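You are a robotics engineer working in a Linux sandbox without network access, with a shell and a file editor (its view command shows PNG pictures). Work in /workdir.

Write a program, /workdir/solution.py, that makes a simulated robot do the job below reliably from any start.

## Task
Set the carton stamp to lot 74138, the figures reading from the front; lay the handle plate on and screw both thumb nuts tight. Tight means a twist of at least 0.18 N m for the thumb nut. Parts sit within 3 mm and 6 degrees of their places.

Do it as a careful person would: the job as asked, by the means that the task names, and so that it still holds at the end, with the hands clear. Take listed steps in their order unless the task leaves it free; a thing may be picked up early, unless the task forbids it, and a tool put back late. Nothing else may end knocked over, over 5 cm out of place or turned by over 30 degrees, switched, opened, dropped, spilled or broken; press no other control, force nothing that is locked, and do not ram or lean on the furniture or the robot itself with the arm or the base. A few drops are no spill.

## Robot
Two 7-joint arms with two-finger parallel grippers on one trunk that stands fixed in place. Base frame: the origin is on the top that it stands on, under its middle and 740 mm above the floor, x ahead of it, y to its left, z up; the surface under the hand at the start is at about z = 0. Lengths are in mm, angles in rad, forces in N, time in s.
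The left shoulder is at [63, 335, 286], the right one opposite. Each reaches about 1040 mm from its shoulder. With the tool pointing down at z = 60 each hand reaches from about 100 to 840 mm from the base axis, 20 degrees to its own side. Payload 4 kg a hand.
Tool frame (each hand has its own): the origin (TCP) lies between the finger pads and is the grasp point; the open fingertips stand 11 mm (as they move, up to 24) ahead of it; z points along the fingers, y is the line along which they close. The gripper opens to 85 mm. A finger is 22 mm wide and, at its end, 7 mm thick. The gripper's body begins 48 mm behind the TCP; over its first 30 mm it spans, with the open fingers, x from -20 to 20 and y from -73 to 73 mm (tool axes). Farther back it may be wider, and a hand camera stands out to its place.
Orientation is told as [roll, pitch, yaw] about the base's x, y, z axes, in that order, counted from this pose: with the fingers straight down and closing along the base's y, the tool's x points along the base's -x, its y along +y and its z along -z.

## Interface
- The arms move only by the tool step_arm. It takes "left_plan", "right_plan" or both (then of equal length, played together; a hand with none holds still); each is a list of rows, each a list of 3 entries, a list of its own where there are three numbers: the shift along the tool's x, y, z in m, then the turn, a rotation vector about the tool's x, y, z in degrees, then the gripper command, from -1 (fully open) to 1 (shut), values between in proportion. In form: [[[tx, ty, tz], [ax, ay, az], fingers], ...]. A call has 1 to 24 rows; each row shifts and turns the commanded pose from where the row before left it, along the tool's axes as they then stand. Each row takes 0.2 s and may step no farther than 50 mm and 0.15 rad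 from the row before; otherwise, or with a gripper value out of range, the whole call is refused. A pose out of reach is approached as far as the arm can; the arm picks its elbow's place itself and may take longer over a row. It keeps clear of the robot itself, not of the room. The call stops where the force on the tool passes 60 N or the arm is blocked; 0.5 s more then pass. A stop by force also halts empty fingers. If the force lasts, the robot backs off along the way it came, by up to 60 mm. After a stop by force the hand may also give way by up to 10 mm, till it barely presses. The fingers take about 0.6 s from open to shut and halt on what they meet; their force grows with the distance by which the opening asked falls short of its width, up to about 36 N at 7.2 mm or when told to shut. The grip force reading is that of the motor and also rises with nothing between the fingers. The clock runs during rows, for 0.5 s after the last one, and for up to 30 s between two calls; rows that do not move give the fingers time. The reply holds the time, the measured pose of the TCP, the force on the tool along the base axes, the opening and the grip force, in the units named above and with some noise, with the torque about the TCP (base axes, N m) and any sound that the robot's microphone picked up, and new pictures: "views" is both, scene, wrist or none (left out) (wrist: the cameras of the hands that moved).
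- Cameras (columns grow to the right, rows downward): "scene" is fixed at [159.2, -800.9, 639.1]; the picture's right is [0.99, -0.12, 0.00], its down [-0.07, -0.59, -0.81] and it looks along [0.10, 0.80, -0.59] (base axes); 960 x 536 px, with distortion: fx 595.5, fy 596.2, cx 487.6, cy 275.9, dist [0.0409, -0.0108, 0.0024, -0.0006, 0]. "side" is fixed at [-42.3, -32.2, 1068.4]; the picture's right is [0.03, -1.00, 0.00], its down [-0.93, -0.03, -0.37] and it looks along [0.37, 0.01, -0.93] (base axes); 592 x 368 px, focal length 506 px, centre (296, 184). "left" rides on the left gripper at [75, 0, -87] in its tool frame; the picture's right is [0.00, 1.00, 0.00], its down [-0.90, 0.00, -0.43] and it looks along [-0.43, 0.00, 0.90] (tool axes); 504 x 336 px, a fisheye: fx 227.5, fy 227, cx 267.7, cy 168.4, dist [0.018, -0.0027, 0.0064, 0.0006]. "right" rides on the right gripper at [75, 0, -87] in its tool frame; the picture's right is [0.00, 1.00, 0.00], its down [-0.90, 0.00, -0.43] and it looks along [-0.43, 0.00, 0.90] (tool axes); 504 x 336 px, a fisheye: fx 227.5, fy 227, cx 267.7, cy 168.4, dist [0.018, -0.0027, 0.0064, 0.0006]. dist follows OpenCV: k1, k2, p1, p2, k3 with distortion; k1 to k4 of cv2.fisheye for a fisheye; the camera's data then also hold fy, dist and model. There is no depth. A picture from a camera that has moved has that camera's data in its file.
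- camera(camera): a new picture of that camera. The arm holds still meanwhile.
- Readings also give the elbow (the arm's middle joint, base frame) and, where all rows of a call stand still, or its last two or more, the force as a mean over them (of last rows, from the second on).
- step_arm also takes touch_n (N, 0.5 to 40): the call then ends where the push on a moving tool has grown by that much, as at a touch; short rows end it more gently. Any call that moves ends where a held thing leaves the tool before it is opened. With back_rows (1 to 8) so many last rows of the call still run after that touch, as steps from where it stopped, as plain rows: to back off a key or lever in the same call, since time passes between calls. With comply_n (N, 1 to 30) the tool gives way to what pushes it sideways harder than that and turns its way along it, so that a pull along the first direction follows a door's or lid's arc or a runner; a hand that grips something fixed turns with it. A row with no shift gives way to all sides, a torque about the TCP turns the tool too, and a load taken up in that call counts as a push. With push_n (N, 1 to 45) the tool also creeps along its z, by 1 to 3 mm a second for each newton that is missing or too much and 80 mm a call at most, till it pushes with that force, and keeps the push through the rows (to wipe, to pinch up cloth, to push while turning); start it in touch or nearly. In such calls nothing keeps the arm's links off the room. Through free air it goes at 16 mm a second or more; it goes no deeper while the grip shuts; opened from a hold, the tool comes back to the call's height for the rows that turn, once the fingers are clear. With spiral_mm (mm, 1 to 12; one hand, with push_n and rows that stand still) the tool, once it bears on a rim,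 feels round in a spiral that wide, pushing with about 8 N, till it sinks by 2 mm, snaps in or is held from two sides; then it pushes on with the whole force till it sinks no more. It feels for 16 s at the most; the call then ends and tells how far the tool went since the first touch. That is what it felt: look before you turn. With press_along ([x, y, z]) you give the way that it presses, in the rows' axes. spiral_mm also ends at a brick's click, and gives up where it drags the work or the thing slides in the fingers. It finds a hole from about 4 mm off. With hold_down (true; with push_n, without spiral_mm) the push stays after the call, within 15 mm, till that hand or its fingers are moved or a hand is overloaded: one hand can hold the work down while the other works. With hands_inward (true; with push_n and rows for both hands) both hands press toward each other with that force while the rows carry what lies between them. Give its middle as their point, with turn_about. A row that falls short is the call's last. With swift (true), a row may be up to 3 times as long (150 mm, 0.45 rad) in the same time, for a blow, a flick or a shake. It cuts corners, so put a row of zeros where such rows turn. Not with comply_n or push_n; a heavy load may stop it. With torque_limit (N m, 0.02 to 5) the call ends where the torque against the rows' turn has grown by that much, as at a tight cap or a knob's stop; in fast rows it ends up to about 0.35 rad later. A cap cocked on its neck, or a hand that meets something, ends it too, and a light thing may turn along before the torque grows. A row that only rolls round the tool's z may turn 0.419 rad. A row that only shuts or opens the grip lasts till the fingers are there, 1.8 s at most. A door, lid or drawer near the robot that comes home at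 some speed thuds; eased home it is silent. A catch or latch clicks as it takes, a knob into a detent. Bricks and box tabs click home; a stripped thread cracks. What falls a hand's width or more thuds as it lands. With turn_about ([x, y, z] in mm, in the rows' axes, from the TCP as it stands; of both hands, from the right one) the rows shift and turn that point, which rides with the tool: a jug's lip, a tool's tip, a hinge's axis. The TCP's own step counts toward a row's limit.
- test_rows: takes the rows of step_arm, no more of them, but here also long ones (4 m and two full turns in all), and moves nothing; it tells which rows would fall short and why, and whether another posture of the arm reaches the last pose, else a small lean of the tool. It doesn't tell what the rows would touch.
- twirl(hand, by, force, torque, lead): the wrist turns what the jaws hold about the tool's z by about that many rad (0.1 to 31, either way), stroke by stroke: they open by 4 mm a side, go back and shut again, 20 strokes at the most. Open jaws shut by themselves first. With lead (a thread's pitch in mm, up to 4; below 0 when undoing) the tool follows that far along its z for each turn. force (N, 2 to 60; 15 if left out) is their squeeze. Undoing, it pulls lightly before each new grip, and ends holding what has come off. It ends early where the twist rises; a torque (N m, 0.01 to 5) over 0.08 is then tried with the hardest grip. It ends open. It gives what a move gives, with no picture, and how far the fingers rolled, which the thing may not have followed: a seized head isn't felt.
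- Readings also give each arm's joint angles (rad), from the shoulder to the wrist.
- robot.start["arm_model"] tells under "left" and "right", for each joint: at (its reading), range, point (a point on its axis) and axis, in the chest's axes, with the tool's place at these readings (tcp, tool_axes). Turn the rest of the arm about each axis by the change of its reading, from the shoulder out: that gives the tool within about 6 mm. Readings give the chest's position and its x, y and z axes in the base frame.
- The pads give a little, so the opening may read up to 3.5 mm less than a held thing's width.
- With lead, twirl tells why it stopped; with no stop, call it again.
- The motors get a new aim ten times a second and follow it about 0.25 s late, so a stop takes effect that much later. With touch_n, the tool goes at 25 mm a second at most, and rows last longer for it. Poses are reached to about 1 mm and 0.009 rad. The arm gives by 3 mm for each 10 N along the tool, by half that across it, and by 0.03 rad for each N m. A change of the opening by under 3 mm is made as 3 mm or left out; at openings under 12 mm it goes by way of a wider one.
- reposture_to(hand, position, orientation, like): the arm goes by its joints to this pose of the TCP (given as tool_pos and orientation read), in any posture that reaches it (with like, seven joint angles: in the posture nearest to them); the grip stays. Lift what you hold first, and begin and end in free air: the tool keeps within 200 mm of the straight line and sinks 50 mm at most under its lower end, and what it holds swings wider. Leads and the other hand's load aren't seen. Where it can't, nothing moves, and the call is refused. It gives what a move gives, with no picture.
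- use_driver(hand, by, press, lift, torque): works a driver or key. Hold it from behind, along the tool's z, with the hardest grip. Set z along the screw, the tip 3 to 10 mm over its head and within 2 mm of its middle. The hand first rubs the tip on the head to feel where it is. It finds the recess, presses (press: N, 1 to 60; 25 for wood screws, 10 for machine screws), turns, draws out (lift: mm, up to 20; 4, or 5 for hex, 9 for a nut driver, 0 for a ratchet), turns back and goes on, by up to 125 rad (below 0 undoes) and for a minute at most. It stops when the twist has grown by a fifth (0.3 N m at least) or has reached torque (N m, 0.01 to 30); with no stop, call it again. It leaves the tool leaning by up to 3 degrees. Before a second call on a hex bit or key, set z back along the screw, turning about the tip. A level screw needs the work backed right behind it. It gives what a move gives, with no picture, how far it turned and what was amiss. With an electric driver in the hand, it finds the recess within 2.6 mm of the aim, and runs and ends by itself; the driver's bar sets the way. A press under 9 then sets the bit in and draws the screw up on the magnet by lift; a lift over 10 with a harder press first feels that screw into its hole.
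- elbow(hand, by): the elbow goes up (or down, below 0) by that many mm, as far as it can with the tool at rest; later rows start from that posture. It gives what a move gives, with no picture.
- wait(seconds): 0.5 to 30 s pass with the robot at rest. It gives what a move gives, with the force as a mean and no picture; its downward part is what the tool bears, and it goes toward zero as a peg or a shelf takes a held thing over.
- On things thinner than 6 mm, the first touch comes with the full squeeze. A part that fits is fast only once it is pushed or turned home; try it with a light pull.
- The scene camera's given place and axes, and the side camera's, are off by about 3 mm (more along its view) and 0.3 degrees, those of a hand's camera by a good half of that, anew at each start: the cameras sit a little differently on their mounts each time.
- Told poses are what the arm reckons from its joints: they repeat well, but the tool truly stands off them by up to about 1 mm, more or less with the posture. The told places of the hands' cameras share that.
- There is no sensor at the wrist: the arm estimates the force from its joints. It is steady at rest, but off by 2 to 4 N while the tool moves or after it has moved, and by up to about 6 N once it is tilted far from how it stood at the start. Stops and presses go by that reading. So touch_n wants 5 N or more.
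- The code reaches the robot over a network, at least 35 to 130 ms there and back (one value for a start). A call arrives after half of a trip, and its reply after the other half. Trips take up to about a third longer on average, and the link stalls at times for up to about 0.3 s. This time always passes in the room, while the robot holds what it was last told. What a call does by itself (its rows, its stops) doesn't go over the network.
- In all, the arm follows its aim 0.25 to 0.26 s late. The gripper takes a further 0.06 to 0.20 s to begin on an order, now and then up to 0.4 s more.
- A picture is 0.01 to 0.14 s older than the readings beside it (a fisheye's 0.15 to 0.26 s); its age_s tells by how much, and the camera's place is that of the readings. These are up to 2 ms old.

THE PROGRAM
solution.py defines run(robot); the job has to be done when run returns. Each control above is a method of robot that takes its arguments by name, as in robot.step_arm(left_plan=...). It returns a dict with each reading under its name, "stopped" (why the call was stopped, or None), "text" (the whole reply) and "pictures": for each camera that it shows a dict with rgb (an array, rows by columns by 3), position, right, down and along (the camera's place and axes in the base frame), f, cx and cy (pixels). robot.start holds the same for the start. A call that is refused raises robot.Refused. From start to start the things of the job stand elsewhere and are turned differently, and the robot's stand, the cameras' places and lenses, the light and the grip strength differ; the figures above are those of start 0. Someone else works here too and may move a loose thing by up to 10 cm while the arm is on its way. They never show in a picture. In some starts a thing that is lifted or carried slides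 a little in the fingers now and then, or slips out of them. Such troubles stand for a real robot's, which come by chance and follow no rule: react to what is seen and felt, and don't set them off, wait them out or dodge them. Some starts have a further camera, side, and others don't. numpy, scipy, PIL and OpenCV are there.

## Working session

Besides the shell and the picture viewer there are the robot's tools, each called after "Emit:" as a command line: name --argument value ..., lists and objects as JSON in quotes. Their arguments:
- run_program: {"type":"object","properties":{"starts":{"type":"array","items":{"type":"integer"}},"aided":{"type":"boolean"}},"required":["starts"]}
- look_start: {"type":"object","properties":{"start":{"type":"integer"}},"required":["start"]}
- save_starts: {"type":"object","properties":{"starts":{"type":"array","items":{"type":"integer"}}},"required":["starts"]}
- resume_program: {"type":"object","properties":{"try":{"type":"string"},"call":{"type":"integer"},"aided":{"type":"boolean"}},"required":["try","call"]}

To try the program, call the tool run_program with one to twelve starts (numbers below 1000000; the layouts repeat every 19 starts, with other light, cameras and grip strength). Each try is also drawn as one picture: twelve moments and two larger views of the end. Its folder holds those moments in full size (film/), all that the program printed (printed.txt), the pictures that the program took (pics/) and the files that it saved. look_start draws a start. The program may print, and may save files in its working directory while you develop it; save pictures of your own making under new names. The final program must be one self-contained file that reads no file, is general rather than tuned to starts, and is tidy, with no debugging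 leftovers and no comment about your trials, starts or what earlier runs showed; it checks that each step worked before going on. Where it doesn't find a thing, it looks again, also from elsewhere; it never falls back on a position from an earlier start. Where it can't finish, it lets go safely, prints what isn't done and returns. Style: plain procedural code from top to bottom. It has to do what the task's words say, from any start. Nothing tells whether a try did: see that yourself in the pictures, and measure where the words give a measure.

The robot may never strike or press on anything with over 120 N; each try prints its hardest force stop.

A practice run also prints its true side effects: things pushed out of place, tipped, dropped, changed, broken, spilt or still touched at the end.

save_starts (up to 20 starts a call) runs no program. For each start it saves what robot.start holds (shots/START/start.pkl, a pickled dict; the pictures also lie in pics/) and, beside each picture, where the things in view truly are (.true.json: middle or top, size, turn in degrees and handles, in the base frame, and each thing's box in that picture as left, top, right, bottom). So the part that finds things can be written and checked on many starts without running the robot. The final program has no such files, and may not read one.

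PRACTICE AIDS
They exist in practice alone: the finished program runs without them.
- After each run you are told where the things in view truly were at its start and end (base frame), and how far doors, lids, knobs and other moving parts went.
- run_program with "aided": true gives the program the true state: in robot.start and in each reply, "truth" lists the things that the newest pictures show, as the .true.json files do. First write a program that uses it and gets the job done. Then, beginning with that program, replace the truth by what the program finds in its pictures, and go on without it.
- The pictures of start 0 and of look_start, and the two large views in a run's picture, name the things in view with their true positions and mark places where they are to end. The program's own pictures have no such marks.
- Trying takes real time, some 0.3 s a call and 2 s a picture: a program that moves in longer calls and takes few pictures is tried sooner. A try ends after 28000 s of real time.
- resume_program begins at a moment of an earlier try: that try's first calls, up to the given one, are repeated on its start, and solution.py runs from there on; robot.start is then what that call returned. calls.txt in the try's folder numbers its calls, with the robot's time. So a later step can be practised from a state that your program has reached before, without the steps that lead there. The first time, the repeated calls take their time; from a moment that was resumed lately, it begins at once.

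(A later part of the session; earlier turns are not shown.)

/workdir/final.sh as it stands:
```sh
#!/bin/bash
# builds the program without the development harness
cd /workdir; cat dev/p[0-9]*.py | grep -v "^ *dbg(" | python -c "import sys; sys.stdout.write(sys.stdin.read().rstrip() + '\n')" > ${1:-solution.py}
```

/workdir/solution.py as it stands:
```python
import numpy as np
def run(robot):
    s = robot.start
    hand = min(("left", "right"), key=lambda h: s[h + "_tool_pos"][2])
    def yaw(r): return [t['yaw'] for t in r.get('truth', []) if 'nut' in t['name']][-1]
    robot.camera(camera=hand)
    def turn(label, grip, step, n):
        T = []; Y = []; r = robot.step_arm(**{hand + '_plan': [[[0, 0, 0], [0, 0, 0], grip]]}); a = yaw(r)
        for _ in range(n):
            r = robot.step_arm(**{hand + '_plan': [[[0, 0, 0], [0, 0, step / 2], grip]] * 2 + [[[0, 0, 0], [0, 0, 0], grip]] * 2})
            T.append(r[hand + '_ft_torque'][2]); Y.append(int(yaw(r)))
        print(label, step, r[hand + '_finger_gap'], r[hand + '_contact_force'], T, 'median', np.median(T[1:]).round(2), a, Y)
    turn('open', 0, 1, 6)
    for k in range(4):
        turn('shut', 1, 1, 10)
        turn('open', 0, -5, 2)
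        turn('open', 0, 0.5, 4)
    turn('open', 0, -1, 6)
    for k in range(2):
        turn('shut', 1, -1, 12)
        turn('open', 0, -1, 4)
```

```bash
cd /workdir && ./final.sh && python -c "import ast;ast.parse(open('solution.py').read())" && sed -n 1,620p solution.py
```

```text
"""Set the carton stamp to its lot number, lay the handle plate on and tighten both thumb nuts.

The hand cameras find the furniture and the loose parts by fitting their shapes to the pictures. A part that cannot
be taken straight to its seat is first stood upright on a free part of the table. Each part is looked at before it
is grasped, in the hand, and in its seat.

Lengths are in mm and angles in rad. A pose is a 4 x 4 matrix in the robot's base frame.
"""
import itertools
import re

import cv2
import numpy as np
from scipy import ndimage
from scipy.spatial import ConvexHull
from scipy.spatial.transform import Rotation

LOT = "74138"
HANDS = ("left", "right")
OTHER = {"left": "right", "right": "left"}
X, Y, Z = np.eye(3)
DOWN = np.diag([-1.0, 1.0, -1.0])
FULL_GAP = 85.0
NO_LOAD = np.zeros((0, 4))
REST = [0, -0.25, 0, 0.9, 0, 1.2]  # the first six joints of an idle arm
RAISED = [0.35, 0.1, 0, 1.45]  # the first four joints of an arm that holds its wrist high over the table
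TRAVEL_HEIGHTS = (0, 110, 135, 160, 200, 260, 330)
RETREATS = (  # a first height, a last height, and the share of the way to the table's middle
    (110, 170, 0), (170, 260, 0), (110, 200, 0.25), (110, 260, 0.5), (170, 260, 0.5), (110, 330, 1))

state = {}  # the robot, its newest readings, and per hand: arm model, aim, finger order, camera mount
world = {}  # what has been seen: fixed furniture as boxes, and the loose things


class Trouble(Exception):
    """A step did not work; the caller looks again and tries anew."""


# ---------------------------------------------------------------- geometry

def unit(v):
    return v / (np.linalg.norm(v, axis=-1, keepdims=True) + 1e-12)


def rot(vector):
    """Rotation matrices of rotation vectors."""
    vector = np.array(vector, float)
    return Rotation.from_rotvec(vector.reshape(-1, 3)).as_matrix().reshape(vector.shape + (3,))


def rotvec(matrix):
    """Rotation vectors of rotation matrices."""
    return Rotation.from_matrix(matrix.reshape(-1, 3, 3)).as_rotvec().reshape(matrix.shape[:-1])


def about(axis, angle):
    return rot(np.multiply.outer(angle, axis))


def pose(turn=np.eye(3), place=(0, 0, 0)):
    turn, place = np.asarray(turn), np.asarray(place, float)
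    result = np.zeros(np.broadcast_shapes(turn.shape[:-2], place.shape[:-1]) + (4, 4))
    result[..., :3, :3], result[..., :3, 3], result[..., 3, 3] = turn, place, 1
    return result


def shift(*place):
    return pose(place=place)


def inverse(frame):
    return np.linalg.inv(frame)


def carry(frame, points):
    """Points given in a frame (or in each of many frames), in the frame's parent."""
    return np.asarray(points, float) @ np.swapaxes(frame[..., :3, :3], -1, -2) + frame[..., None, :3, 3]


def spot(frame, point):
    return frame[..., :3, :3] @ np.asarray(point, float) + frame[..., :3, 3]


def heading(vector):
    return np.arctan2(vector[..., 1], vector[..., 0])


def lean(frame):
    """Angle between a frame's z and the vertical."""
    return np.arccos(np.clip(frame[..., 2, 2], -1, 1))


def apart(a, b):
    """Distance and angle between two poses."""
    turn = b[..., :3, :3] @ np.swapaxes(a[..., :3, :3], -1, -2)
    angle = np.arccos(np.clip((np.trace(turn, axis1=-2, axis2=-1) - 1) / 2, -1, 1))
    return np.linalg.norm(b[..., :3, 3] - a[..., :3, 3], axis=-1), angle


def glide(a, b, steps, long_way=False):
    """Poses on a straight way from a (left out) to b, turning about the vertical and tilting evenly."""
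    turn = b[:3, :3] @ a[:3, :3].T
    quaternion = Rotation.from_matrix(turn).as_quat(canonical=True)
    twist = 2 * np.arctan2(quaternion[2], quaternion[3])
    tilt = rotvec(about(Z, -twist) @ turn)
    if long_way:
        twist -= 2 * np.pi * np.sign(twist)
    share = np.arange(1, steps + 1) / steps
    return pose(about(Z, share * twist) @ about(tilt, share) @ a[:3, :3],
                a[:3, 3] + np.outer(share, b[:3, 3] - a[:3, 3]))


def lifted(frame, height):
    """The pose, raised to that height if it is lower."""
    return shift(0, 0, max(0.0, height - frame[2, 3])) @ frame


# ---------------------------------------------------------------- arm kinematics

def arm_model(start, hand):
    told = start["arm_model"][hand]
    chest = pose(np.array(start["chest axes"]).T, start["chest position"])
    axes, points = unit(np.array(told["axis"]) @ chest[:3, :3].T), carry(chest, told["point"])
    twists = np.zeros((7, 4, 4))
    twists[:, :3, :3] = np.cross(np.eye(3), axes[:, None])
    twists[:, :3, 3] = np.cross(points, axes)
    tool = chest @ pose(rot(rotvec(np.array(told["tool_axes"]).T)), told["tcp"])
    return dict(at=np.array(told["at"]), range=np.array(told["range"]), axes=axes, points=points,
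                twists=twists, tool=tool)


def forward(hand, joints):
    """Tool poses, joint axes and joint points for rows of joint angles."""
    arm = state[hand]["arm"]
    change = (np.atleast_2d(joints) - arm["at"])[..., None, None]
    frame, axes, points = np.tile(np.eye(4), (len(change), 1, 1)), [], []
    for i, twist in enumerate(arm["twists"]):
        axes.append(frame[:, :3, :3] @ arm["axes"][i])
        points.append(spot(frame, arm["points"][i]))
        frame = frame @ (np.eye(4) + np.sin(change[:, i]) * twist + (1 - np.cos(change[:, i])) * twist @ twist)
    return frame @ arm["tool"], np.stack(axes, 1), np.stack(points, 1)


def converge(hand, joints, goals, rounds):
    """Move rows of joint angles toward their goal poses by the smallest steps, as the arm does."""
    for _ in range(rounds):
        tool, axes, points = forward(hand, joints)
        turn = goals[:, :3, :3] @ np.swapaxes(tool[:, :3, :3], 1, 2)
        skew = (turn - np.swapaxes(turn, 1, 2)) / 2
        error = np.hstack([(goals - tool)[:, :3, 3] / 1000, skew[:, [2, 0, 1], [1, 2, 0]]])
        rates = np.concatenate([np.cross(axes, tool[:, None, :3, 3] - points) / 1000, axes], 2)
        step = rates @ np.linalg.solve(np.swapaxes(rates, 1, 2) @ rates + 1e-5 * np.eye(6), error[..., None])
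        joints = joints + np.clip(step[..., 0], -0.5, 0.5)
    return joints


def euler_zyz(turn, branch):
    first = np.arctan2(branch * turn[:, 1, 2], branch * turn[:, 0, 2])
    second = branch * np.arccos(np.clip(turn[:, 2, 2], -1, 1))
    return np.stack([first, second, np.arctan2(branch * turn[:, 2, 1], -branch * turn[:, 2, 0])], 1)


def wrist_span(hand, goals):
    """The way from the shoulder to the wrist for tool poses, and the lengths of upper arm and forearm."""
    tool, _, points = forward(hand, np.zeros(7))
    shoulder, elbow, wrist = points[0, [1, 3, 5]]
    span = goals[..., :3, 3] - goals[..., :3, 2] * (tool[0, 2, 3] - wrist[2]) - shoulder
    return span, elbow[2] - shoulder[2], wrist[2] - elbow[2]


def in_reach(hand, goals):
    """A quick test that the elbow need be neither folded up nor stretched out."""
    span, upper, fore = wrist_span(hand, goals)
    length = np.linalg.norm(span, axis=-1)
    bend = np.arccos(np.clip((length ** 2 - upper ** 2 - fore ** 2) / (2 * upper * fore), -1, 1))
    return (bend > 0.62) & (bend < state[hand]["arm"]["range"][3, 1] - 0.04)


def postures(hand, goals):
    """Several elbow-up postures for each of the tool poses: an array of goals x postures x 7."""
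    straight, axes, _ = forward(hand, np.zeros(7))
    signs = np.sign(axes[0].sum(1))
    span, upper, fore = wrist_span(hand, goals)
    length = np.linalg.norm(span, axis=1)
    bend = np.arccos(np.clip((length ** 2 - upper ** 2 - fore ** 2) / (2 * upper * fore), -0.95, 0.99))
    rise = np.arctan2(fore * np.sin(bend), upper + fore * np.cos(bend))
    plane = about(Z, heading(span)) @ about(Y, np.arccos(span[:, 2] / length) - rise)
    found = []
    for swivel, branch in itertools.product((0.02, -0.35, 0.35), (1, -1)):
        shoulder = rot(unit(span) * swivel) @ plane
        one, two = euler_zyz(shoulder, 1), euler_zyz(shoulder, -1)
        first = np.where((np.abs(one).sum(1) < np.abs(two).sum(1))[:, None], one, two)
        wrist = np.swapaxes(shoulder @ about(Y, bend), 1, 2) @ goals[:, :3, :3] @ straight[0, :3, :3].T
        found.append(np.column_stack([first, bend, euler_zyz(wrist, branch)]) * signs)
    joints = converge(hand, np.stack(found, 1).reshape(-1, 7), np.repeat(goals, len(found), 0), 4)
    return ((joints + np.pi) % (2 * np.pi) - np.pi).reshape(len(goals), -1, 7)


def leeway(hand, joints):
    """How far each joint is from the nearer end of its range."""
    low, high = state[hand]["arm"]["range"].T
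    return np.minimum(joints - low, high - joints)


def trace(hand, joints, paths):
    """Follow each path from its row of joint angles: how far the joints stay from their ends, and the last angles.

    A joint that starts at its end counts as being a little way off it. The arm picks its elbow's place itself,
    so the elbow is given the more room the more the upper arm has twisted on the way."""
    margin, passed, credit = np.full(len(joints), 0.5), [joints], np.maximum(0.07 - leeway(hand, joints), 0)
    for goals in np.swapaxes(paths, 0, 1):
        before, joints = joints, converge(hand, joints, goals, 2)
        distance, angle = apart(forward(hand, joints)[0], goals)
        margin = np.minimum(margin, (leeway(hand, joints) + credit).min(1))
        margin[(distance > 2) | (angle > 0.02) | (np.abs(joints - before).max(1) > 0.9)] = -1
        passed.append(joints)
    twisted = np.abs(np.array(passed) - passed[0])[..., 2].ravel()
    gaps = arm_clearance(hand, np.vstack(passed), np.minimum(110 * twisted, 100)).reshape(len(passed), -1)
    margin[(gaps < np.minimum(gaps[0] - 5 + np.arange(len(passed))[:, None], 10)).any(0)] = -1
    return margin, joints


# ---------------------------------------------------------------- keeping clear

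def box(frame, centre, size):
    return frame @ shift(*centre), np.array(size, float) / 2


def box_distance(points, frame, half):
    beyond = np.abs((points - frame[:3, 3]) @ frame[:3, :3]) - half
    return np.linalg.norm(np.maximum(beyond, 0), axis=-1) + np.minimum(beyond.max(-1), 0)


def clearance(spheres, boxes):
    """For sets of spheres (x, y, z, radius), the least gap to the table and the boxes, counted up to 30 mm."""
    flat = spheres.reshape(-1, 4)
    gaps = np.minimum(flat[:, 2] - flat[:, 3], 30.0)
    x, y, z, reach = np.ascontiguousarray(flat.T) + np.array([[0], [0], [0], [30.0]])
    for frame, half in boxes:
        extent = np.abs(frame[:3, :3]) @ half
        near = np.flatnonzero((z - reach < frame[2, 3] + extent[2]) & (np.abs(y - frame[1, 3]) - reach < extent[1]))
        near = near[np.abs(x[near] - frame[0, 3]) - reach[near] < extent[0]]
        gaps[near] = np.minimum(gaps[near], box_distance(flat[near, :3], frame, half) - flat[near, 3])
    return gaps.reshape(spheres.shape[:-1]).min(-1)


def moved_spheres(frames, spheres):
    points = carry(frames, spheres[:, :3])
    return np.concatenate([points, np.broadcast_to(spheres[:, 3:], points.shape[:-1] + (1,))], -1)


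def fingertip(gap):
    """How far the fingertips stand ahead of the TCP at that opening."""
    return np.sqrt(57.2 ** 2 - (gap / 2 - 4.9) ** 2) - 32.3


def hand_spheres(gap):
    """The hand and wrist as spheres in the tool frame; all but the fingers have some room to spare."""
    tip, pad = fingertip(gap), gap / 2
    knee, hip = np.array([pad + 19, tip - 47]), np.array([66 + gap / 20, -57 - gap / 3])
    half = [(x, pad + y, tip - z, 0) for x in (-11, -4, 4, 11) for y, z in ((0, 0), (7, 0), (13, 6))]
    half += [(x, pad + y, tip - z, 0) for x in (-11, 11) for y in (0, 13) for z in (9, 18, 27, 36)]
    half += [(x, *(knee + share * (hip - knee)), 14) for x in (-8, 8) for share in (0, 0.33, 0.67, 1)]
    half += [(x, pad + 6, tip - 47, 9) for x in (-12, 12)]
    half += [(0, 12, -68, 22), (0, 26, -85, 24), (-43, 9, -90, 18), (-43, 9, -108, 18), (78, 6, -90, 24),
             (58, 28, -152, 28)]
    spheres = half + [(x, -y, z, r) for x, y, z, r in half]
    spheres += [(52, 0, -108, 16), (62, 0, -152, 28), (0, 0, -118, 48), (0, 0, -155, 50), (0, 0, -200, 54),
                (0, 0, -255, 56), (0, 0, -310, 60)]
    return np.array(spheres, float)


def bar(a, b, width):
    """A box along the line from a to b."""
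    along = unit(b - a)
    side = unit(np.cross(along, [0.01, 1, 0.02]))
    return box(pose(np.column_stack([side, np.cross(along, side), along]), (a + b) / 2), (0, 0, 0),
               (width, width, np.linalg.norm(b - a)))


def stand_boxes():
    return [box(np.eye(4), (-10, 0, 55), (190, 100, 110)), bar(100 * Z, np.array([-160.0, 0, 700]), 70)]


def column_boxes(hand):
    """The round column that carries an arm, with the shoulder on top."""
    foot = state[hand]["arm"]["points"][0] * [1, 1, 0]
    column = [box(pose(about(Z, i * np.pi / 4), foot), (0, 0, 170), (98, 41, 340)) for i in range(4)]
    return column + [box(shift(*foot), (0, 0, 285), (98, 130, 110))]


def arm_boxes(hand, joints=None):
    """The column, upper arm, forearm and hand of an arm, as it stands or in a given posture."""
    tool, _, points = forward(hand, joints_of(hand) if joints is None else joints)
    chain = [points[0, 1] + 50 * Z, points[0, 3], points[0, 5], tool[0, :3, 3]]
    return column_boxes(hand) + [bar(a, b, 104) for a, b in zip(chain, chain[1:])]


def fixed_boxes(hand):
    """The tall things that the whole arm has to keep off: walls, leaflet, the stand and the other arm.

    An arm leaves its rest only after the other one has gone to rest."""
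    return world["tall"] + stand_boxes() + arm_boxes(OTHER[hand], REST + [0] if resting(hand) else None)


def obstacles(hand, but=()):
    """Everything that a hand has to keep off, as boxes."""
    return fixed_boxes(hand) + column_boxes(hand) + boxes_of(but)


def arm_clearance(hand, joints, elbow_room=0.0):
    """How far elbow, forearm and wrist keep off the tall things, for rows of joint angles."""
    spheres = np.pad(forward(hand, joints)[2], ((0, 0), (0, 0), (0, 1)), constant_values=58.0)
    spheres[:, 3, 3] += elbow_room
    return clearance(np.linspace(spheres[:, 3], spheres[:, 5], 4, axis=1), fixed_boxes(hand))


def hand_clearance(frames, gap, boxes, load=NO_LOAD):
    return clearance(moved_spheres(frames, np.vstack([hand_spheres(gap), load])), boxes)


# ---------------------------------------------------------------- moving

def joints_of(hand):
    return np.array(state["readings"][hand + "_joint angles"])


def tool_of(hand):
    turn = Rotation.from_euler("xyz", state["readings"][hand + "_orientation"]).as_matrix()
    return pose(turn @ DOWN, state["readings"][hand + "_tool_pos"])


def gap_of(hand):
    return state["readings"][hand + "_finger_gap"]


def note(hand, reply, aim=None):
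    """Keep a reply's readings, and the pose that the hand is now told to hold."""
    state["readings"] = reply
    state[hand]["aim"] = tool_of(hand)
    if aim is not None and not reply["stopped"]:
        distance, angle = apart(aim, tool_of(hand))
        if distance < 4 and angle < 0.04:
            state[hand]["aim"] = aim
    return reply


def row_between(hand, here, there):
    step = inverse(here) @ there
    return [(step[:3, 3] / 1000).tolist(), np.degrees(rotvec(step[:3, :3])).tolist(), state[hand]["grip"]]


def rows_along(hand, path, stride):
    """Rows of step_arm that lead through the poses, and the pose after each row."""
    rows, reached, here = [], [], state[hand]["aim"]
    for goal in path:
        distance, angle = apart(here, goal)
        for there in glide(here, goal, max(1, int(np.ceil(max(distance / stride, angle / 0.14))))):
            rows.append(row_between(hand, here, there))
            reached.append(there)
            here = there
    return rows, reached


def follow(hand, path, stride=45.0, **options):
    """Lead the tool through the poses; returns why it stopped early, or None."""
    rows, reached = rows_along(hand, path, stride)
    for first in range(0, len(rows), 24):
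        reply = state["robot"].step_arm(**{hand + "_plan": rows[first:first + 24]}, **options)
        if note(hand, reply, reached[first:first + 24][-1])["stopped"]:
            return reply["stopped"]
    return None


def move(hand, path, stride=45.0, **options):
    """Lead the tool through free air."""
    stopped = follow(hand, path, stride, **options)
    if not stopped and apart(tool_of(hand), path[-1])[0] > 4:
        note(hand, state["robot"].wait(seconds=1), path[-1])
    if stopped or apart(tool_of(hand), path[-1])[0] > 8:
        raise Trouble(f"the {hand} hand did not get where it was sent ({stopped or 'it fell short'})")


def steered(hand, goal):
    """The pose to aim at for a near goal, allowing for how far the tool now stands off its aim."""
    return state[hand]["aim"] @ inverse(tool_of(hand)) @ goal


def fingers(hand, gap):
    state[hand]["grip"] = float(np.clip(1 - 2 * gap / FULL_GAP, -1, 1))
    follow(hand, [state[hand]["aim"]])


def reachable(hand, path):
    """Ask the robot whether it can follow the poses from where it stands."""
    stops = [state[hand]["aim"], *path[np.unique(np.linspace(0, len(path) - 1, 24).round().astype(int))]]
    rows = [row_between(hand, here, there) for here, there in zip(stops, stops[1:])]
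    return "fall short" not in state["robot"].test_rows(**{hand + "_plan": rows})["text"]


def route(corners, long_way=False, stride=45.0, turn=0.13):
    """Closely spaced poses through the corners, the first left out."""
    legs = []
    for a, b in zip(corners, corners[1:]):
        distance, angle = apart(a, b)
        turning = long_way and angle > 0.8
        steps = int(np.ceil(max(distance / stride, (2 * np.pi - angle if turning else angle) / turn)))
        legs += list(glide(a, b, steps, turning)) if distance > 0.01 or angle > 1e-4 else []
    return np.array(legs or [corners[-1]])


def swing_is_clear(hand, start, end):
    """Whether the arm keeps well off everything when its joints go straight from one posture to another."""
    joints = np.linspace(start, end, 60)
    tools = forward(hand, joints)[0]
    gaps = np.minimum(hand_clearance(tools, FULL_GAP, obstacles(hand)), arm_clearance(hand, joints) + 5)
    stays_high = tools[:, 2, 3].min() > min(tools[0, 2, 3] - 1, 130)
    return stays_high and (gaps > np.minimum(gaps[0] - 3 + np.arange(len(gaps)), 20)).all()


def swing(hand, joints):
    """Move the joints straight to a posture, by halves if the tool would stray far from a straight line."""
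    start, half, goal = forward(hand, np.linspace(joints_of(hand), joints, 3))[0]
    if np.linalg.norm((start + goal - 2 * half)[:3, 3]) > 300:
        return swing(hand, (joints_of(hand) + joints) / 2) and swing(hand, joints)
    angles = Rotation.from_matrix(goal[:3, :3] @ DOWN).as_euler("xyz")
    try:
        reply = state["robot"].reposture_to(hand=hand, position=goal[:3, 3].tolist(), orientation=angles.tolist(),
                                            like=[float(angle) for angle in joints])
    except state["robot"].Refused:
        return False
    return not note(hand, reply, goal)["stopped"] and np.abs(joints_of(hand) - joints).max() < 0.5


def bowed(hand, path):
    """The path, pushed outward where the wrist would pass too near the arm's own column."""
    span = wrist_span(hand, path)[0] * [1, 1, 0]
    radius = np.linalg.norm(span, axis=1)
    push = np.maximum(np.minimum(np.linspace(radius[0], radius[-1], len(path)), 300) - radius, 0)
    return pose(place=unit(span) * push[:, None]) @ path


def keeps_clear(hand, way, gap, load):
    """Whether the hand and its load keep well off everything on a way; toward its ends they may come nearer."""
    way = np.concatenate([way[:1], route(way, stride=10, turn=0.06)])
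    gaps = hand_clearance(way, gap, obstacles(hand), load)
    sideways = np.linalg.norm(np.diff(way[:, :2, 3], axis=0), axis=1) + 60 * apart(way[:-1], way[1:])[1]
    gone = np.r_[0, np.cumsum(sideways)]
    least = np.minimum(gaps[0] + 0.12 * gone, max(gaps[-1], 2) + 0.12 * (gone[-1] - gone))
    return bool((gaps > np.minimum(least - 1.5, 18)).all())


def climbed(hand, frame, height, gap, load):
    """The pose at that height to which the tool best rises: straight above, or aside where that keeps it clearer."""
    asides = np.vstack([np.zeros(3)] + [ring(span, 0, sides=12) for span in (80, 160, 260)])
    tops = pose(place=asides) @ lifted(frame, height)
    gaps = hand_clearance(np.linspace(frame[None], tops, 8), gap, obstacles(hand), load)
    needed = np.linspace(min(gaps[0, 0] - 0.5, 20), 22, 8)[:, None]
    return tops[np.argmax(np.minimum(gaps - needed, 0).min(0) - np.linalg.norm(asides, axis=1) / 200)]


def retreats(hand, joints, gap):
    """Postures in the free air that the empty hand can take from a posture, each with the way there."""
    here, eased = forward(hand, [joints, np.r_[joints[:6], np.clip(joints[6], -2.6, 2.6)]])[0]
    if here[2, 3] > 600:
        yield joints, here[None]
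        return
    homeward = state[hand]["arm"]["points"][0] * [0, 0.3, 0] + 340 * X
    for first, height, share in RETREATS:
        corner = climbed(hand, here, first, gap, NO_LOAD)
        end = lifted(pose(eased[:3, :3], corner[:3, 3] + share * (homeward - corner[:3, 3]) * [1, 1, 0]), height)
        way = np.concatenate([[here], route([here, corner, end])])
        if hand_clearance(end[None], FULL_GAP, obstacles(hand))[0] > 20 and keeps_clear(hand, way, gap, NO_LOAD):
            margin, after = trace(hand, joints[None], way[None])
            if margin[0] > 0:
                yield after[0], way[1:]


def can_enter(hand, joints, gap):
    """Whether the arm can come down into a posture from high above the table."""
    return any(swing_is_clear(hand, np.r_[high[:4], end[4:]], end)
               for end, _ in retreats(hand, joints, gap) for high in (RAISED, REST))


def detours(start, end):
    """Lists of postures by which the arm may swing from one posture to another, the shortest first."""
    one, two, straighter = start[4:], end[4:], np.array([1, 0.25, 1])
    return [[], [np.r_[RAISED, 0, 1.3, (one[2] + two[2]) / 2]],
            [np.r_[RAISED, wrist] for wrist in (one, two)], [np.r_[REST[:4], wrist] for wrist in (one, two)],
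            [np.r_[REST[:4], wrist] for wrist in (one, one * straighter, two * straighter, two)]]


def swings_to(hand, joints, first):
    """A retreat, and the postures to swing through from there toward a new one; the given detour is tried first."""
    starts = list(retreats(hand, joints_of(hand), gap_of(hand))) or [(joints_of(hand), state[hand]["aim"][None])]
    pairs = list(itertools.product(starts, retreats(hand, joints, gap_of(hand))))
    for detour, ((start, way), (end, _)) in itertools.product(np.roll(range(5), -first), pairs):
        stops = [start, *detours(start, end)[detour], end]
        if all(swing_is_clear(hand, a, b) for a, b in zip(stops, stops[1:])):
            return way, stops[1:]
    raise Trouble(f"the {hand} arm finds no way to another posture")


def repose(hand, joints):
    """Take another posture by way of the free air above the table."""
    for first in range(5):
        way, stops = swings_to(hand, joints, first)
        if apart(way[-1], state[hand]["aim"])[0] > 10:
            move(hand, way)
        if all(swing(hand, stop) for stop in stops):
            return
    raise Trouble(f"the {hand} arm does not swing to another posture")


def resting(hand):
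    return np.abs(joints_of(hand)[:6] - REST).max() < 0.25


def rest(hand):
    """Fold an idle arm up high, out of the other one's way."""
    if not resting(hand):
        choices = np.array([REST + [roll] for roll in (np.clip(joints_of(hand)[6], -2, 2), 0, 1.5, -1.5)])
        gaps = hand_clearance(forward(hand, choices)[0], FULL_GAP, obstacles(hand))
        repose(hand, choices[gaps.argmax()])


def ways(hand, here, joints, path, gap, load):
    """Clear ways from a pose and posture to the first pose of a path, after which the arm can follow the path."""
    for long_way, height in itertools.product((False, True), TRAVEL_HEIGHTS):
        up, over = (climbed(hand, end, height, gap, load) if height else end for end in (here, path[0]))
        across = bowed(hand, np.concatenate([[up], route([up, over], long_way)]))
        way = np.concatenate([[here], route([here, up]), across[1:], route([over, path[0]])])
        way = way[np.r_[True, np.hypot(*apart(way[:-1], way[1:])) > 1e-3]]
        whole = np.concatenate([way, route(path)])
        if keeps_clear(hand, way, gap, load) and trace(hand, joints[None], whole[None])[0][0] > 0.03:
            yield way[min(1, len(way) - 1):]


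def way_to(hand, path):
    """A way that the robot agrees to, from where the hand is to the first pose of a path; None if there is none."""
    clear = ways(hand, state[hand]["aim"], joints_of(hand), path, gap_of(hand), state[hand]["load"])
    return next((way for way in clear if reachable(hand, np.concatenate([way, route(path)]))), None)


def go(hand, path, joints, gap):
    """Bring the empty hand to the first pose of a path, in a posture from which the whole path can be followed.

    The fingers take the opening that is wanted there before they set out, unless they lack the room for it."""
    roomy = hand_clearance(state[hand]["aim"][None], gap, obstacles(hand))[0] > 10
    if gap < gap_of(hand) - 3 or roomy and gap > gap_of(hand) + 3:
        fingers(hand, gap)
    way = None if resting(hand) else way_to(hand, path)
    if way is None:
        repose(hand, joints)
        way = way_to(hand, path)
    if way is None:
        raise Trouble(f"the {hand} arm cannot follow its path")
    move(hand, way)
    if gap > gap_of(hand) + 1:
        fingers(hand, gap)


def best_paths(hand, paths, costs, gaps):
    """Of equally long paths, those that the arm can enter and follow, the cheapest first: cost, index and posture."""
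    if not len(paths):
        return
    joints = postures(hand, paths[:, 0])
    count = joints.shape[1]
    margin, last = trace(hand, joints.reshape(-1, 7), np.repeat(paths, count, 0))
    margin[arm_clearance(hand, joints.reshape(-1, 7)) < 15] = -1
    margin = np.minimum(margin.reshape(-1, count), leeway(hand, joints).min(2))
    most = np.maximum(np.abs(joints), np.abs(last.reshape(joints.shape)))
    effort = np.abs(joints - joints_of(hand))[..., [0, 2, 4, 6]].max(2) * 0.3 + most[..., [2, 4]] @ [0.1, 0.4]
    total = np.where(margin > 0.05, np.asarray(costs)[:, None] + effort + 4 * np.maximum(0.25 - margin, 0), np.inf)
    for index in np.argsort(total.min(1))[:8]:
        cost, first = total[index].min(), joints[index, total[index].argmin()]
        if np.isfinite(cost) and can_enter(hand, first, gaps[index]):
            yield cost + 1.5 * resting(hand), index, first


def begin(robot):
    """Note the robot's start, with nothing known of the table yet."""
    state.update(robot=robot, readings=robot.start, random=np.random.default_rng(0), surveys=0)
    world.update(tall=[], low=[], clutter=[], things=[], views=[], moved=False)
    for hand in HANDS:
        state[hand] = dict(arm=arm_model(robot.start, hand), aim=tool_of(hand), grip=-1.0,
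                           thing=None, load=NO_LOAD, mount=NOMINAL_MOUNT)


# ---------------------------------------------------------------- hand cameras

NOMINAL_MOUNT = pose(about(Y, np.radians(-25.5)) @ about(Z, np.pi / 2), (75, 0, -87))
DOWNWARD = np.array([about(Z, yaw) @ rot(0.35 * tilt) @ DOWN
                     for yaw in np.arange(12) * np.pi / 6 for tilt in (0 * Z, X, -X, Y, -Y)])
DISC = cv2.getStructuringElement(cv2.MORPH_ELLIPSE, (9, 9))
PAINTS = ("wood", "ivory", "red", "blue", "slate", "dark", "bore", "steel", "paper", "shade")


def above(values, limit, width):
    """A soft comparison with a limit, from -1 to 1."""
    return np.clip((values - limit) / width, -1, 1)


def colours_of(rgb):
    """Warmth, greenness and lightness of each pixel."""
    red, green, blue = np.moveaxis(np.log(cv2.GaussianBlur(rgb.astype(np.float32), (0, 0), 0.9) + 4), 2, 0)
    return np.dstack([red - blue, green - (red + blue) / 2, (red + green + blue) / 3])


def table_colour(pictures):
    """The colour of the well-lit table, which fills most of the pictures."""
    colours = np.vstack([colours_of(picture["rgb"])[20:200:3, 90:420:3].reshape(-1, 3) for picture in pictures])
    colours = colours[colours[:, 2] > np.percentile(colours[:, 2], 40)]
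    return np.median(colours[colours[:, 0] > np.percentile(colours[:, 0], 80) - 0.15], 0)


def paint_maps(rgb, table):
    """How much each pixel looks like each paint, from -1 to 1; colours are judged against the table's."""
    warmth, green, light = np.moveaxis(colours_of(rgb) - table.astype(np.float32), 2, 0)
    lit = light[(np.abs(warmth) < 0.09) & (light > -0.7)]
```

Emit:
run_program --starts '[2006,2007,2008,2009,2010,2011]' --aided false

```text
start 2006: the program ran to its end; ended at 1238 s after 628 calls; force stops 0; side effects: none; picture: runs/029_start2006/film.png
truly, at the start (base frame, mm): figure seven type middle [318.0, 310.0, 31.0], turned -90.0 degrees; figure four type middle [318.0, 260.0, 31.0], turned -90.0 degrees; figure one type middle [248.0, 360.0, 31.0], turned -90.0 degrees; figure three type middle [248.0, 260.0, 31.0], turned -90.0 degrees; figure eight type middle [248.0, 210.0, 31.0], turned -90.0 degrees; handle plate middle [345.0, -217.0, 23.0], turned -1.0 degrees; thumb nut middle [272.0, -318.0, 16.0], turned 55.0 degrees; thumb nut middle [374.0, -156.0, 9.0], turned -44.0 degrees; type holder middle [298.0, 30.0, 41.0], turned -90.0 degrees; figure zero type middle [318.0, 360.0, 31.0], turned -90.0 degrees; setting cradle middle [298.0, 30.0, 12.0], turned -90.0 degrees; stamp leaflet middle [551.0, 111.0, 133.0], turned -91.0 degrees; figure five type middle [248.0, 310.0, 31.0], turned -90.0 degrees; type rack middle [283.0, 285.0, 11.0], turned -90.0 degrees; figure two type middle [318.0, 210.0, 31.0], turned -90.0 degrees; stamp parts board middle [288.0, -225.0, 9.0], turned -90.0 degrees
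truly, at the end (base frame, mm): figure seven type middle [298.0, 73.0, 26.0], turned -90.0 degrees; figure four type middle [298.0, 52.0, 26.0], turned -91.0 degrees; figure one type middle [298.0, 31.0, 26.0], turned -91.0 degrees; figure three type middle [298.0, 10.0, 26.0], turned -90.0 degrees; figure eight type middle [297.0, -11.0, 26.0], turned -91.0 degrees; handle plate middle [298.0, 31.0, 78.0], turned -90.0 degrees; thumb nut middle [298.0, 111.0, 61.0], turned -24.0 degrees; thumb nut middle [297.0, -49.0, 61.0], turned -46.0 degrees
the nut is no longer where it was
The stamp is set to lot 74138, with the plate on and both nuts tight.

start 2007: the program ran to its end; ended at 1284 s after 701 calls; force stops 0; side effects: none; picture: runs/029_start2007/film.png
truly, at the start (base frame, mm): figure seven type middle [334.0, 238.0, 10.0], turned 135.0 degrees; figure four type middle [311.0, 159.0, 20.0], turned -49.0 degrees; figure one type middle [302.0, 350.0, 20.0], turned -14.0 degrees; figure three type middle [180.0, 407.0, 13.0], turned 2.0 degrees; figure eight type middle [198.0, 160.0, 31.0], turned -90.0 degrees; handle plate middle [196.0, -403.0, 40.0], turned -69.0 degrees; thumb nut middle [266.0, -196.0, 13.0], turned -106.0 degrees; thumb nut middle [318.0, -260.0, 16.0], turned 108.0 degrees; stamp leaflet middle [479.0, 88.0, 133.0], turned -82.0 degrees; type holder middle [248.0, -20.0, 41.0], turned -90.0 degrees; setting cradle middle [248.0, -20.0, 12.0], turned -90.0 degrees; figure two type middle [268.0, 160.0, 31.0], turned -90.0 degrees; figure zero type middle [268.0, 310.0, 31.0], turned -90.0 degrees; figure five type middle [198.0, 260.0, 31.0], turned -90.0 degrees; type rack middle [233.0, 235.0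, 11.0], turned -90.0 degrees
truly, at the end (base frame, mm): figure seven type middle [248.0, 21.0, 27.0], turned -90.0 degrees; figure four type middle [248.0, 0.0, 27.0], turned -90.0 degrees; figure one type middle [248.0, -21.0, 26.0], turned -90.0 degrees; figure three type middle [249.0, -42.0, 26.0], turned -90.0 degrees; figure eight type middle [248.0, -63.0, 26.0], turned -90.0 degrees; handle plate middle [249.0, -21.0, 78.0], turned -90.0 degrees; thumb nut middle [248.0, -101.0, 61.0], turned -144.0 degrees; thumb nut middle [248.0, 59.0, 61.0], turned 82.0 degrees
The stamp is set to lot 74138, with the plate on and both nuts tight.

start 2008: the program ran to its end; ended at 1260 s after 663 calls; force stops 0; side effects: none; picture: runs/029_start2008/film.png
truly, at the start (base frame, mm): figure seven type middle [318.0, 310.0, 31.0], turned -90.0 degrees; figure four type middle [318.0, 260.0, 31.0], turned -90.0 degrees; figure one type middle [191.0, 393.0, 10.0], turned 169.0 degrees; figure three type middle [248.0, 260.0, 31.0], turned -90.0 degrees; figure eight type middle [169.0, 182.0, 10.0], turned 170.0 degrees; handle plate middle [338.0, -341.0, 48.0], turned -110.0 degrees; thumb nut middle [262.0, -232.0, 16.0], turned -102.0 degrees; thumb nut middle [241.0, -279.0, 16.0], turned -156.0 degrees; stamp leaflet middle [552.0, 91.0, 133.0], turned -88.0 degrees; type holder middle [298.0, 30.0, 41.0], turned -90.0 degrees; setting cradle middle [298.0, 30.0, 12.0], turned -90.0 degrees; figure two type middle [318.0, 210.0, 31.0], turned -90.0 degrees; figure zero type middle [318.0, 360.0, 31.0], turned -90.0 degrees; type rack middle [283.0, 285.0, 11.0], turned -90.0 degrees; figure five type middle [248.0, 310.0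, 31.0], turned -90.0 degrees; stamp parts board middle [309.0, -261.0, 9.0], turned -99.0 degrees
truly, at the end (base frame, mm): figure seven type middle [298.0, 72.0, 27.0], turned -91.0 degrees; figure four type middle [298.0, 52.0, 27.0], turned -90.0 degrees; figure one type middle [298.0, 31.0, 27.0], turned -90.0 degrees; figure three type middle [298.0, 10.0, 26.0], turned -90.0 degrees; figure eight type middle [298.0, -11.0, 26.0], turned -90.0 degrees; handle plate middle [298.0, 31.0, 78.0], turned -90.0 degrees; thumb nut middle [298.0, 111.0, 62.0], turned -105.0 degrees; thumb nut middle [297.0, -49.0, 61.0], turned 134.0 degrees
the fingers did not close on the type
The stamp is set to lot 74138, with the plate on and both nuts tight.

start 2009: the program ran to its end; ended at 1411 s after 677 calls; force stops 0; side effects: none; picture: runs/029_start2009/film.png
truly, at the start (base frame, mm): figure seven type middle [368.0, 160.0, 31.0], turned -90.0 degrees; figure four type middle [327.0, 21.0, 20.0], turned -85.0 degrees; figure one type middle [401.0, 325.0, 20.0], turned -179.0 degrees; figure three type middle [298.0, 110.0, 31.0], turned -90.0 degrees; figure eight type middle [213.0, 209.0, 10.0], turned 4.0 degrees; handle plate middle [302.0, -342.0, 40.0], turned -173.0 degrees; thumb nut middle [428.0, -283.0, 8.0], turned 117.0 degrees; thumb nut middle [254.0, -436.0, 10.0], turned -40.0 degrees; type holder middle [348.0, -120.0, 41.0], turned -90.0 degrees; stamp leaflet middle [588.0, -7.0, 133.0], turned -82.0 degrees; setting cradle middle [348.0, -120.0, 12.0], turned -90.0 degrees; figure zero type middle [368.0, 210.0, 31.0], turned -90.0 degrees; figure five type middle [298.0, 160.0, 31.0], turned -90.0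 degrees; figure two type middle [368.0, 60.0, 31.0], turned -90.0 degrees; type rack middle [333.0, 135.0, 11.0], turned -90.0 degrees; stamp parts board middle [342.0, -417.0, 9.0], turned -98.0 degrees
truly, at the end (base frame, mm): figure seven type middle [349.0, -78.0, 26.0], turned -90.0 degrees; figure four type middle [349.0, -99.0, 26.0], turned -90.0 degrees; figure one type middle [348.0, -120.0, 26.0], turned -91.0 degrees; figure three type middle [348.0, -141.0, 26.0], turned -90.0 degrees; figure eight type middle [348.0, -162.0, 26.0], turned -90.0 degrees; handle plate middle [348.0, -120.0, 78.0], turned -90.0 degrees; thumb nut middle [349.0, -40.0, 61.0], turned 23.0 degrees; thumb nut middle [347.0, -200.0, 61.0], turned 82.0 degrees
the fingers did not close on the type
The stamp is set to lot 74138, with the plate on and both nuts tight.

start 2010: the program ran to its end; ended at 1326 s after 678 calls; force stops 0; side effects: none; picture: runs/029_start2010/film.png
truly, at the start (base frame, mm): figure seven type middle [215.0, -37.0, 19.0], turned -90.0 degrees; figure four type middle [268.0, 60.0, 31.0], turned -90.0 degrees; figure one type middle [181.0, 221.0, 10.0], turned -60.0 degrees; figure three type middle [198.0, 60.0, 31.0], turned -90.0 degrees; figure eight type middle [198.0, 10.0, 31.0], turned -90.0 degrees; handle plate middle [309.0, -545.0, 46.0], turned 115.0 degrees; thumb nut middle [287.0, -374.0, 16.0], turned -107.0 degrees; thumb nut middle [149.0, -507.0, 8.0], turned -13.0 degrees; stamp leaflet middle [468.0, -62.0, 133.0], turned -87.0 degrees; stamp parts board middle [259.0, -446.0, 9.0], turned -99.0 degrees; figure two type middle [268.0, 10.0, 31.0], turned -90.0 degrees; figure zero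 type middle [268.0, 160.0, 31.0], turned -90.0 degrees; type rack middle [233.0, 85.0, 11.0], turned -90.0 degrees; figure five type middle [198.0, 110.0, 31.0], turned -90.0 degrees; type holder middle [248.0, -170.0, 41.0], turned -90.0 degrees
truly, at the end (base frame, mm): figure seven type middle [248.0, -128.0, 27.0], turned -90.0 degrees; figure four type middle [248.0, -149.0, 27.0], turned -90.0 degrees; figure one type middle [248.0, -170.0, 27.0], turned -90.0 degrees; figure three type middle [248.0, -191.0, 26.0], turned -90.0 degrees; figure eight type middle [248.0, -212.0, 26.0], turned -91.0 degrees; handle plate middle [248.0, -170.0, 78.0], turned 90.0 degrees; thumb nut middle [248.0, -90.0, 62.0], turned -107.0 degrees; thumb nut middle [248.0, -250.0, 61.0], turned -75.0 degrees
The stamp is set to lot 74138, with the plate on and both nuts tight.

start 2011: the program ran to its end; ended at 1502 s after 627 calls; force stops 0; side effects: none; picture: runs/029_start2011/film.png
truly, at the start (base frame, mm): figure seven type middle [268.0, 260.0, 31.0], turned -90.0 degrees; figure four type middle [353.0, 191.0, 10.0], turned 174.0 degrees; figure one type middle [198.0, 310.0, 31.0], turned -90.0 degrees; figure three type middle [198.0, 210.0, 31.0], turned -90.0 degrees; figure eight type middle [198.0, 160.0, 31.0], turned -90.0 degrees; handle plate middle [280.0, -265.0, 50.0], turned -81.0 degrees; thumb nut middle [186.0, -271.0, 16.0], turned 26.0 degrees; thumb nut middle [206.0, -349.0, 16.0], turned -42.0 degrees; stamp leaflet middle [505.0, 57.0, 133.0], turned -94.0 degrees; type holder middle [248.0, -20.0, 41.0], turned -90.0 degrees; setting cradle middle [248.0, -20.0, 12.0], turned -90.0 degrees; figure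 two type middle [268.0, 160.0, 31.0], turned -90.0 degrees; type rack middle [233.0, 235.0, 11.0], turned -90.0 degrees; figure five type middle [198.0, 260.0, 31.0], turned -90.0 degrees; figure zero type middle [268.0, 310.0, 31.0], turned -90.0 degrees; stamp parts board middle [246.0, -271.0, 9.0], turned -81.0 degrees
truly, at the end (base frame, mm): figure seven type middle [249.0, 23.0, 27.0], turned -90.0 degrees; figure four type middle [249.0, 2.0, 27.0], turned -90.0 degrees; figure one type middle [248.0, -19.0, 27.0], turned -90.0 degrees; figure three type middle [248.0, -40.0, 26.0], turned -90.0 degrees; figure eight type middle [248.0, -62.0, 26.0], turned -90.0 degrees; handle plate middle [249.0, -19.0, 78.0], turned -90.0 degrees; thumb nut middle [249.0, 60.0, 62.0], turned 33.0 degrees; thumb nut middle [248.0, -100.0, 61.0], turned 144.0 degrees
the left hand did not get where it was sent (stopped in row 3 (left hand): the held thing left the tool; the commanded pose is now the measured one)
The stamp is set to lot 74138, with the plate on and both nuts tight.
```

View /workdir/runs/029_start2006/film.png

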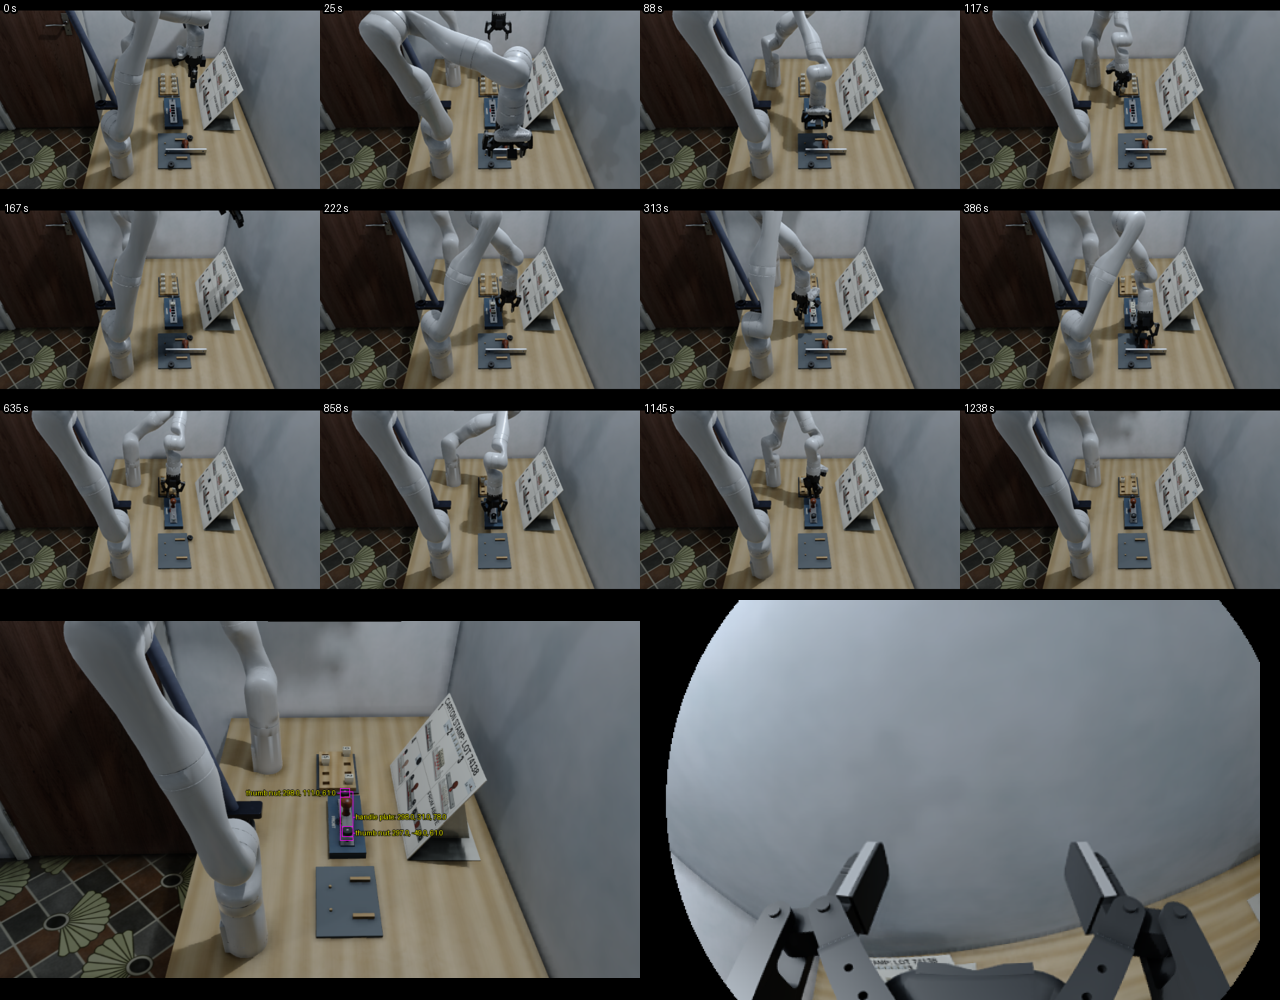

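View /workdir/runs/029_start2010/film.png

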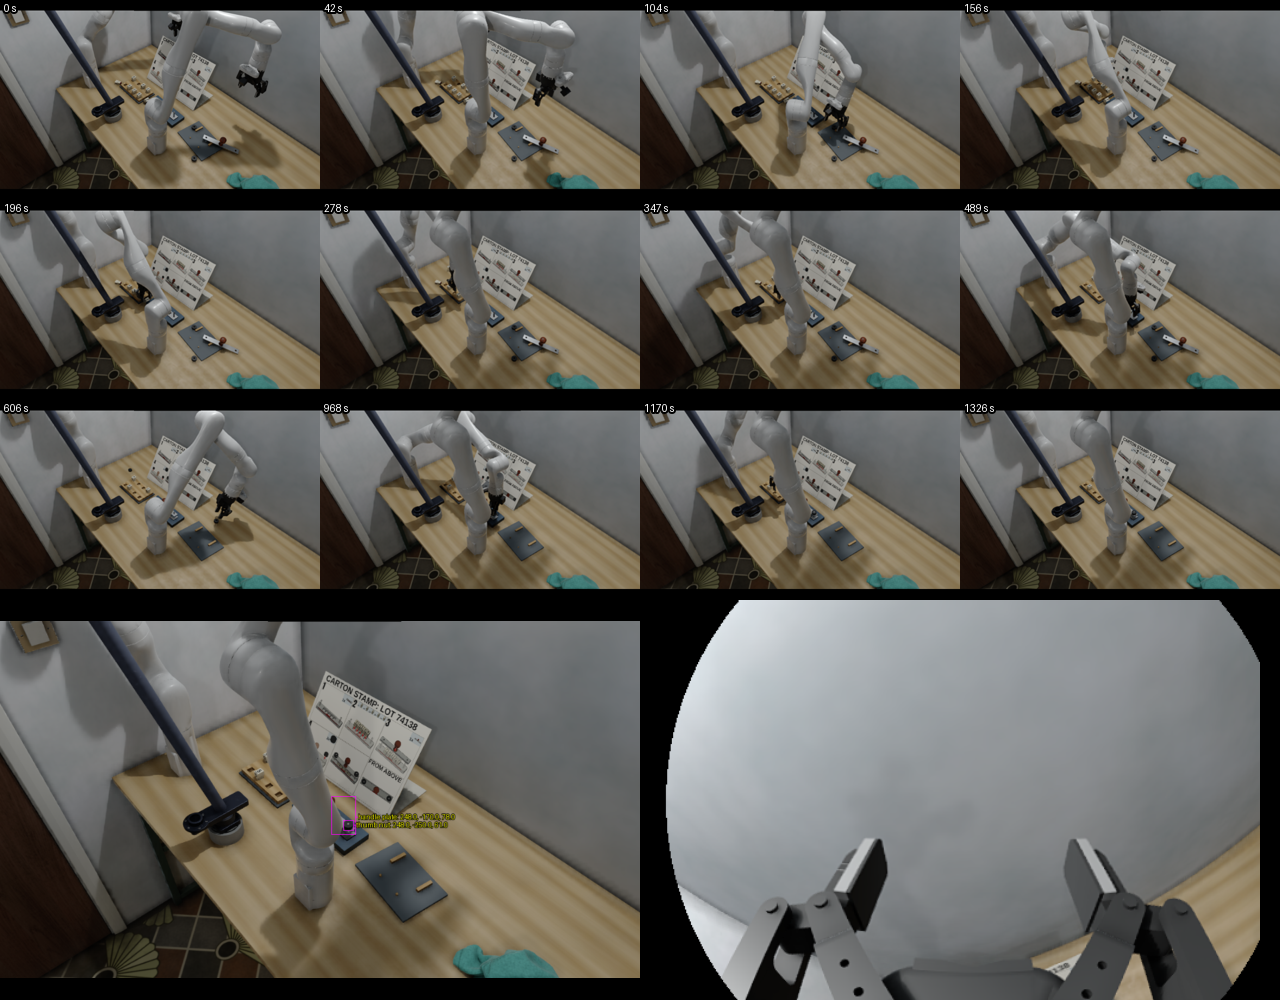

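```bash
cd /workdir && grep -n -i "plate" solution.py | head -80; ls runs/029_start2010/pics | wc -l; ls runs/029_start2010/pics | tail -12; ls *.png 2>/dev/null | head -40
```

```text
1:"""Set the carton stamp to its lot number, lay the handle plate on and tighten both thumb nuts.
991:    type=pose(place=[(SLOT_PITCH * i, 0, -1.5) for i in range(-2, 3)]), plate=shift(0, 0, 50)[None],
1001:    plate=make_shape([(cuboid(192, 26.2, -32, -24.3), "steel"), (lathe((21, -24.3), (17.5, -10)), "red"),
1024:BERTHED = dict(type=(3, 3, 0.15, 1e-3, 1e-3, 0.03), nut=(3, 3, 3, 1e-3, 1e-3, 1e-3), plate=(3, 3, 1, 0.01, 0.02, 0.02))
1026:MIDDLE = dict(plate=14, nut=0, type=0)
1027:LOOK_DISTANCE = dict(plate=230, nut=170, type=170)
1163:    tilts, yaws = dict(type=((0, 40, 90, 135, 180), 18), nut=((0, 20, 45, 90, 180), 8), plate=((0, 90), 24))[kind]
1198:    further = dict(type=world["rack"] @ POCKETS, nut=shift(0, 0, -THREAD_LENGTH) @ seats, plate=[])[kind]
1217:            for height in supports(level[:3, 3], 60 if kind == "plate" else 8):
1225:            fits.append((*fit, dict(type=0.2, nut=0.3, plate=0.1)[kind]))
1246:        guesses += search(SHAPES[kind], frames[stances == stance], views, 3, 0.07 if kind == "plate" else 0.15)
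1251:    """The point by which a thing is sought and looked at: the plate's knob, or else its centre."""
1273:    heights, sunk = dict(type=((20, 39, 50), 15), nut=((13, 21, 36, 70), 5), plate=((22, 45, 66, 98), 10))[kind]
1279:        elif kind == "plate":
1342:                scores[i] += [worth * cv2.matchTemplate(ink, figure_picture(strokes), cv2.TM_CCOEFF_NORMED).max()
1351:COUNTS = dict(plate=1, nut=2, type=8)
1429:    return quality + 0.1 * max(paint, 0) > least and paint > dict(type=-0.35, nut=0.1, plate=-0.3)[thing["kind"]]
1555:    plate=grasps_of("plate", [(about(Z, i * QUARTER), (0, 0, 17), 32.0, 0.1 * (i % 2 == 0)) for i in range(4)],
1560:    plate=[(np.eye(3), 0), (about(X, 1.5), 4), (about(X, -1.5), 4)])
1562:    type=(0.7, 0.2, 0.2, 0.004, 0.01, 0.004), nut=(0.7, 0.2, 0.2, 0.01, 0.01, 0.004), plate=(2, 0.2, 2, 0.1, 0.1, 0.1))
1564:    type=(1, 0.2, 4, 0.004, 0.15, 0.004), nut=(1, 0.2, 4, 0.1, 0.15, 0.004), plate=(4, 0.2, 4, 0.2, 0.5, 0.2))
1701:    turns = (0, -0.2, 0.2) + (-0.5, 0.5, -0.9, 0.9) * (kind == "plate")
1840:ENTRY = dict(type=20.9, plate=23.0, nut=7.8)  # how far a thing sinks from the rim or the stud's tip to its seat
1841:GUIDED = dict(type=14.0, plate=10.0, nut=3.5)  # from this height over its seat it slides home by itself
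1859:    height, tilt = dict(type=(2.5, 0.1), plate=(2.5, 0.03), nut=(7, 0.2))[thing["kind"]]
1860:    facing = dict(type=local[0, 0], plate=abs(local[0, 0]), nut=1)[thing["kind"]]
1880:    turns = dict(type=1, plate=2, nut=24)[kind]
2074:    """One step toward having both nuts run down to just over the plate, which one alone would lever up."""
2084:    """Tighten the nuts in turn; True if both hold the twist and the plate lies flat, else its low end is eased."""
2091:    if not things_of("plate"):
2093:    for plate in things_of("plate"):
2094:        if not examine(plate):
2096:        along = plate["frame"][:3, 0]
2102:    return bool(seated("plate"))
2131:             ("lay the handle plate on", lambda: fit_next("plate"), 20),
2146:        print(f"The stamp is set to lot {LOT}, with the plate on and both nuts tight.")
240
695_left.json
695_left.png
699_left.json
699_left.png
704_left.json
704_left.png
719_left.json
719_left.png
723_left.json
723_left.png
727_left.json
727_left.png
v1.png
v2.png
v3.png
v_side0.png
v_side1.png
v_side2.png
v_side3.png
v_side4.png
```

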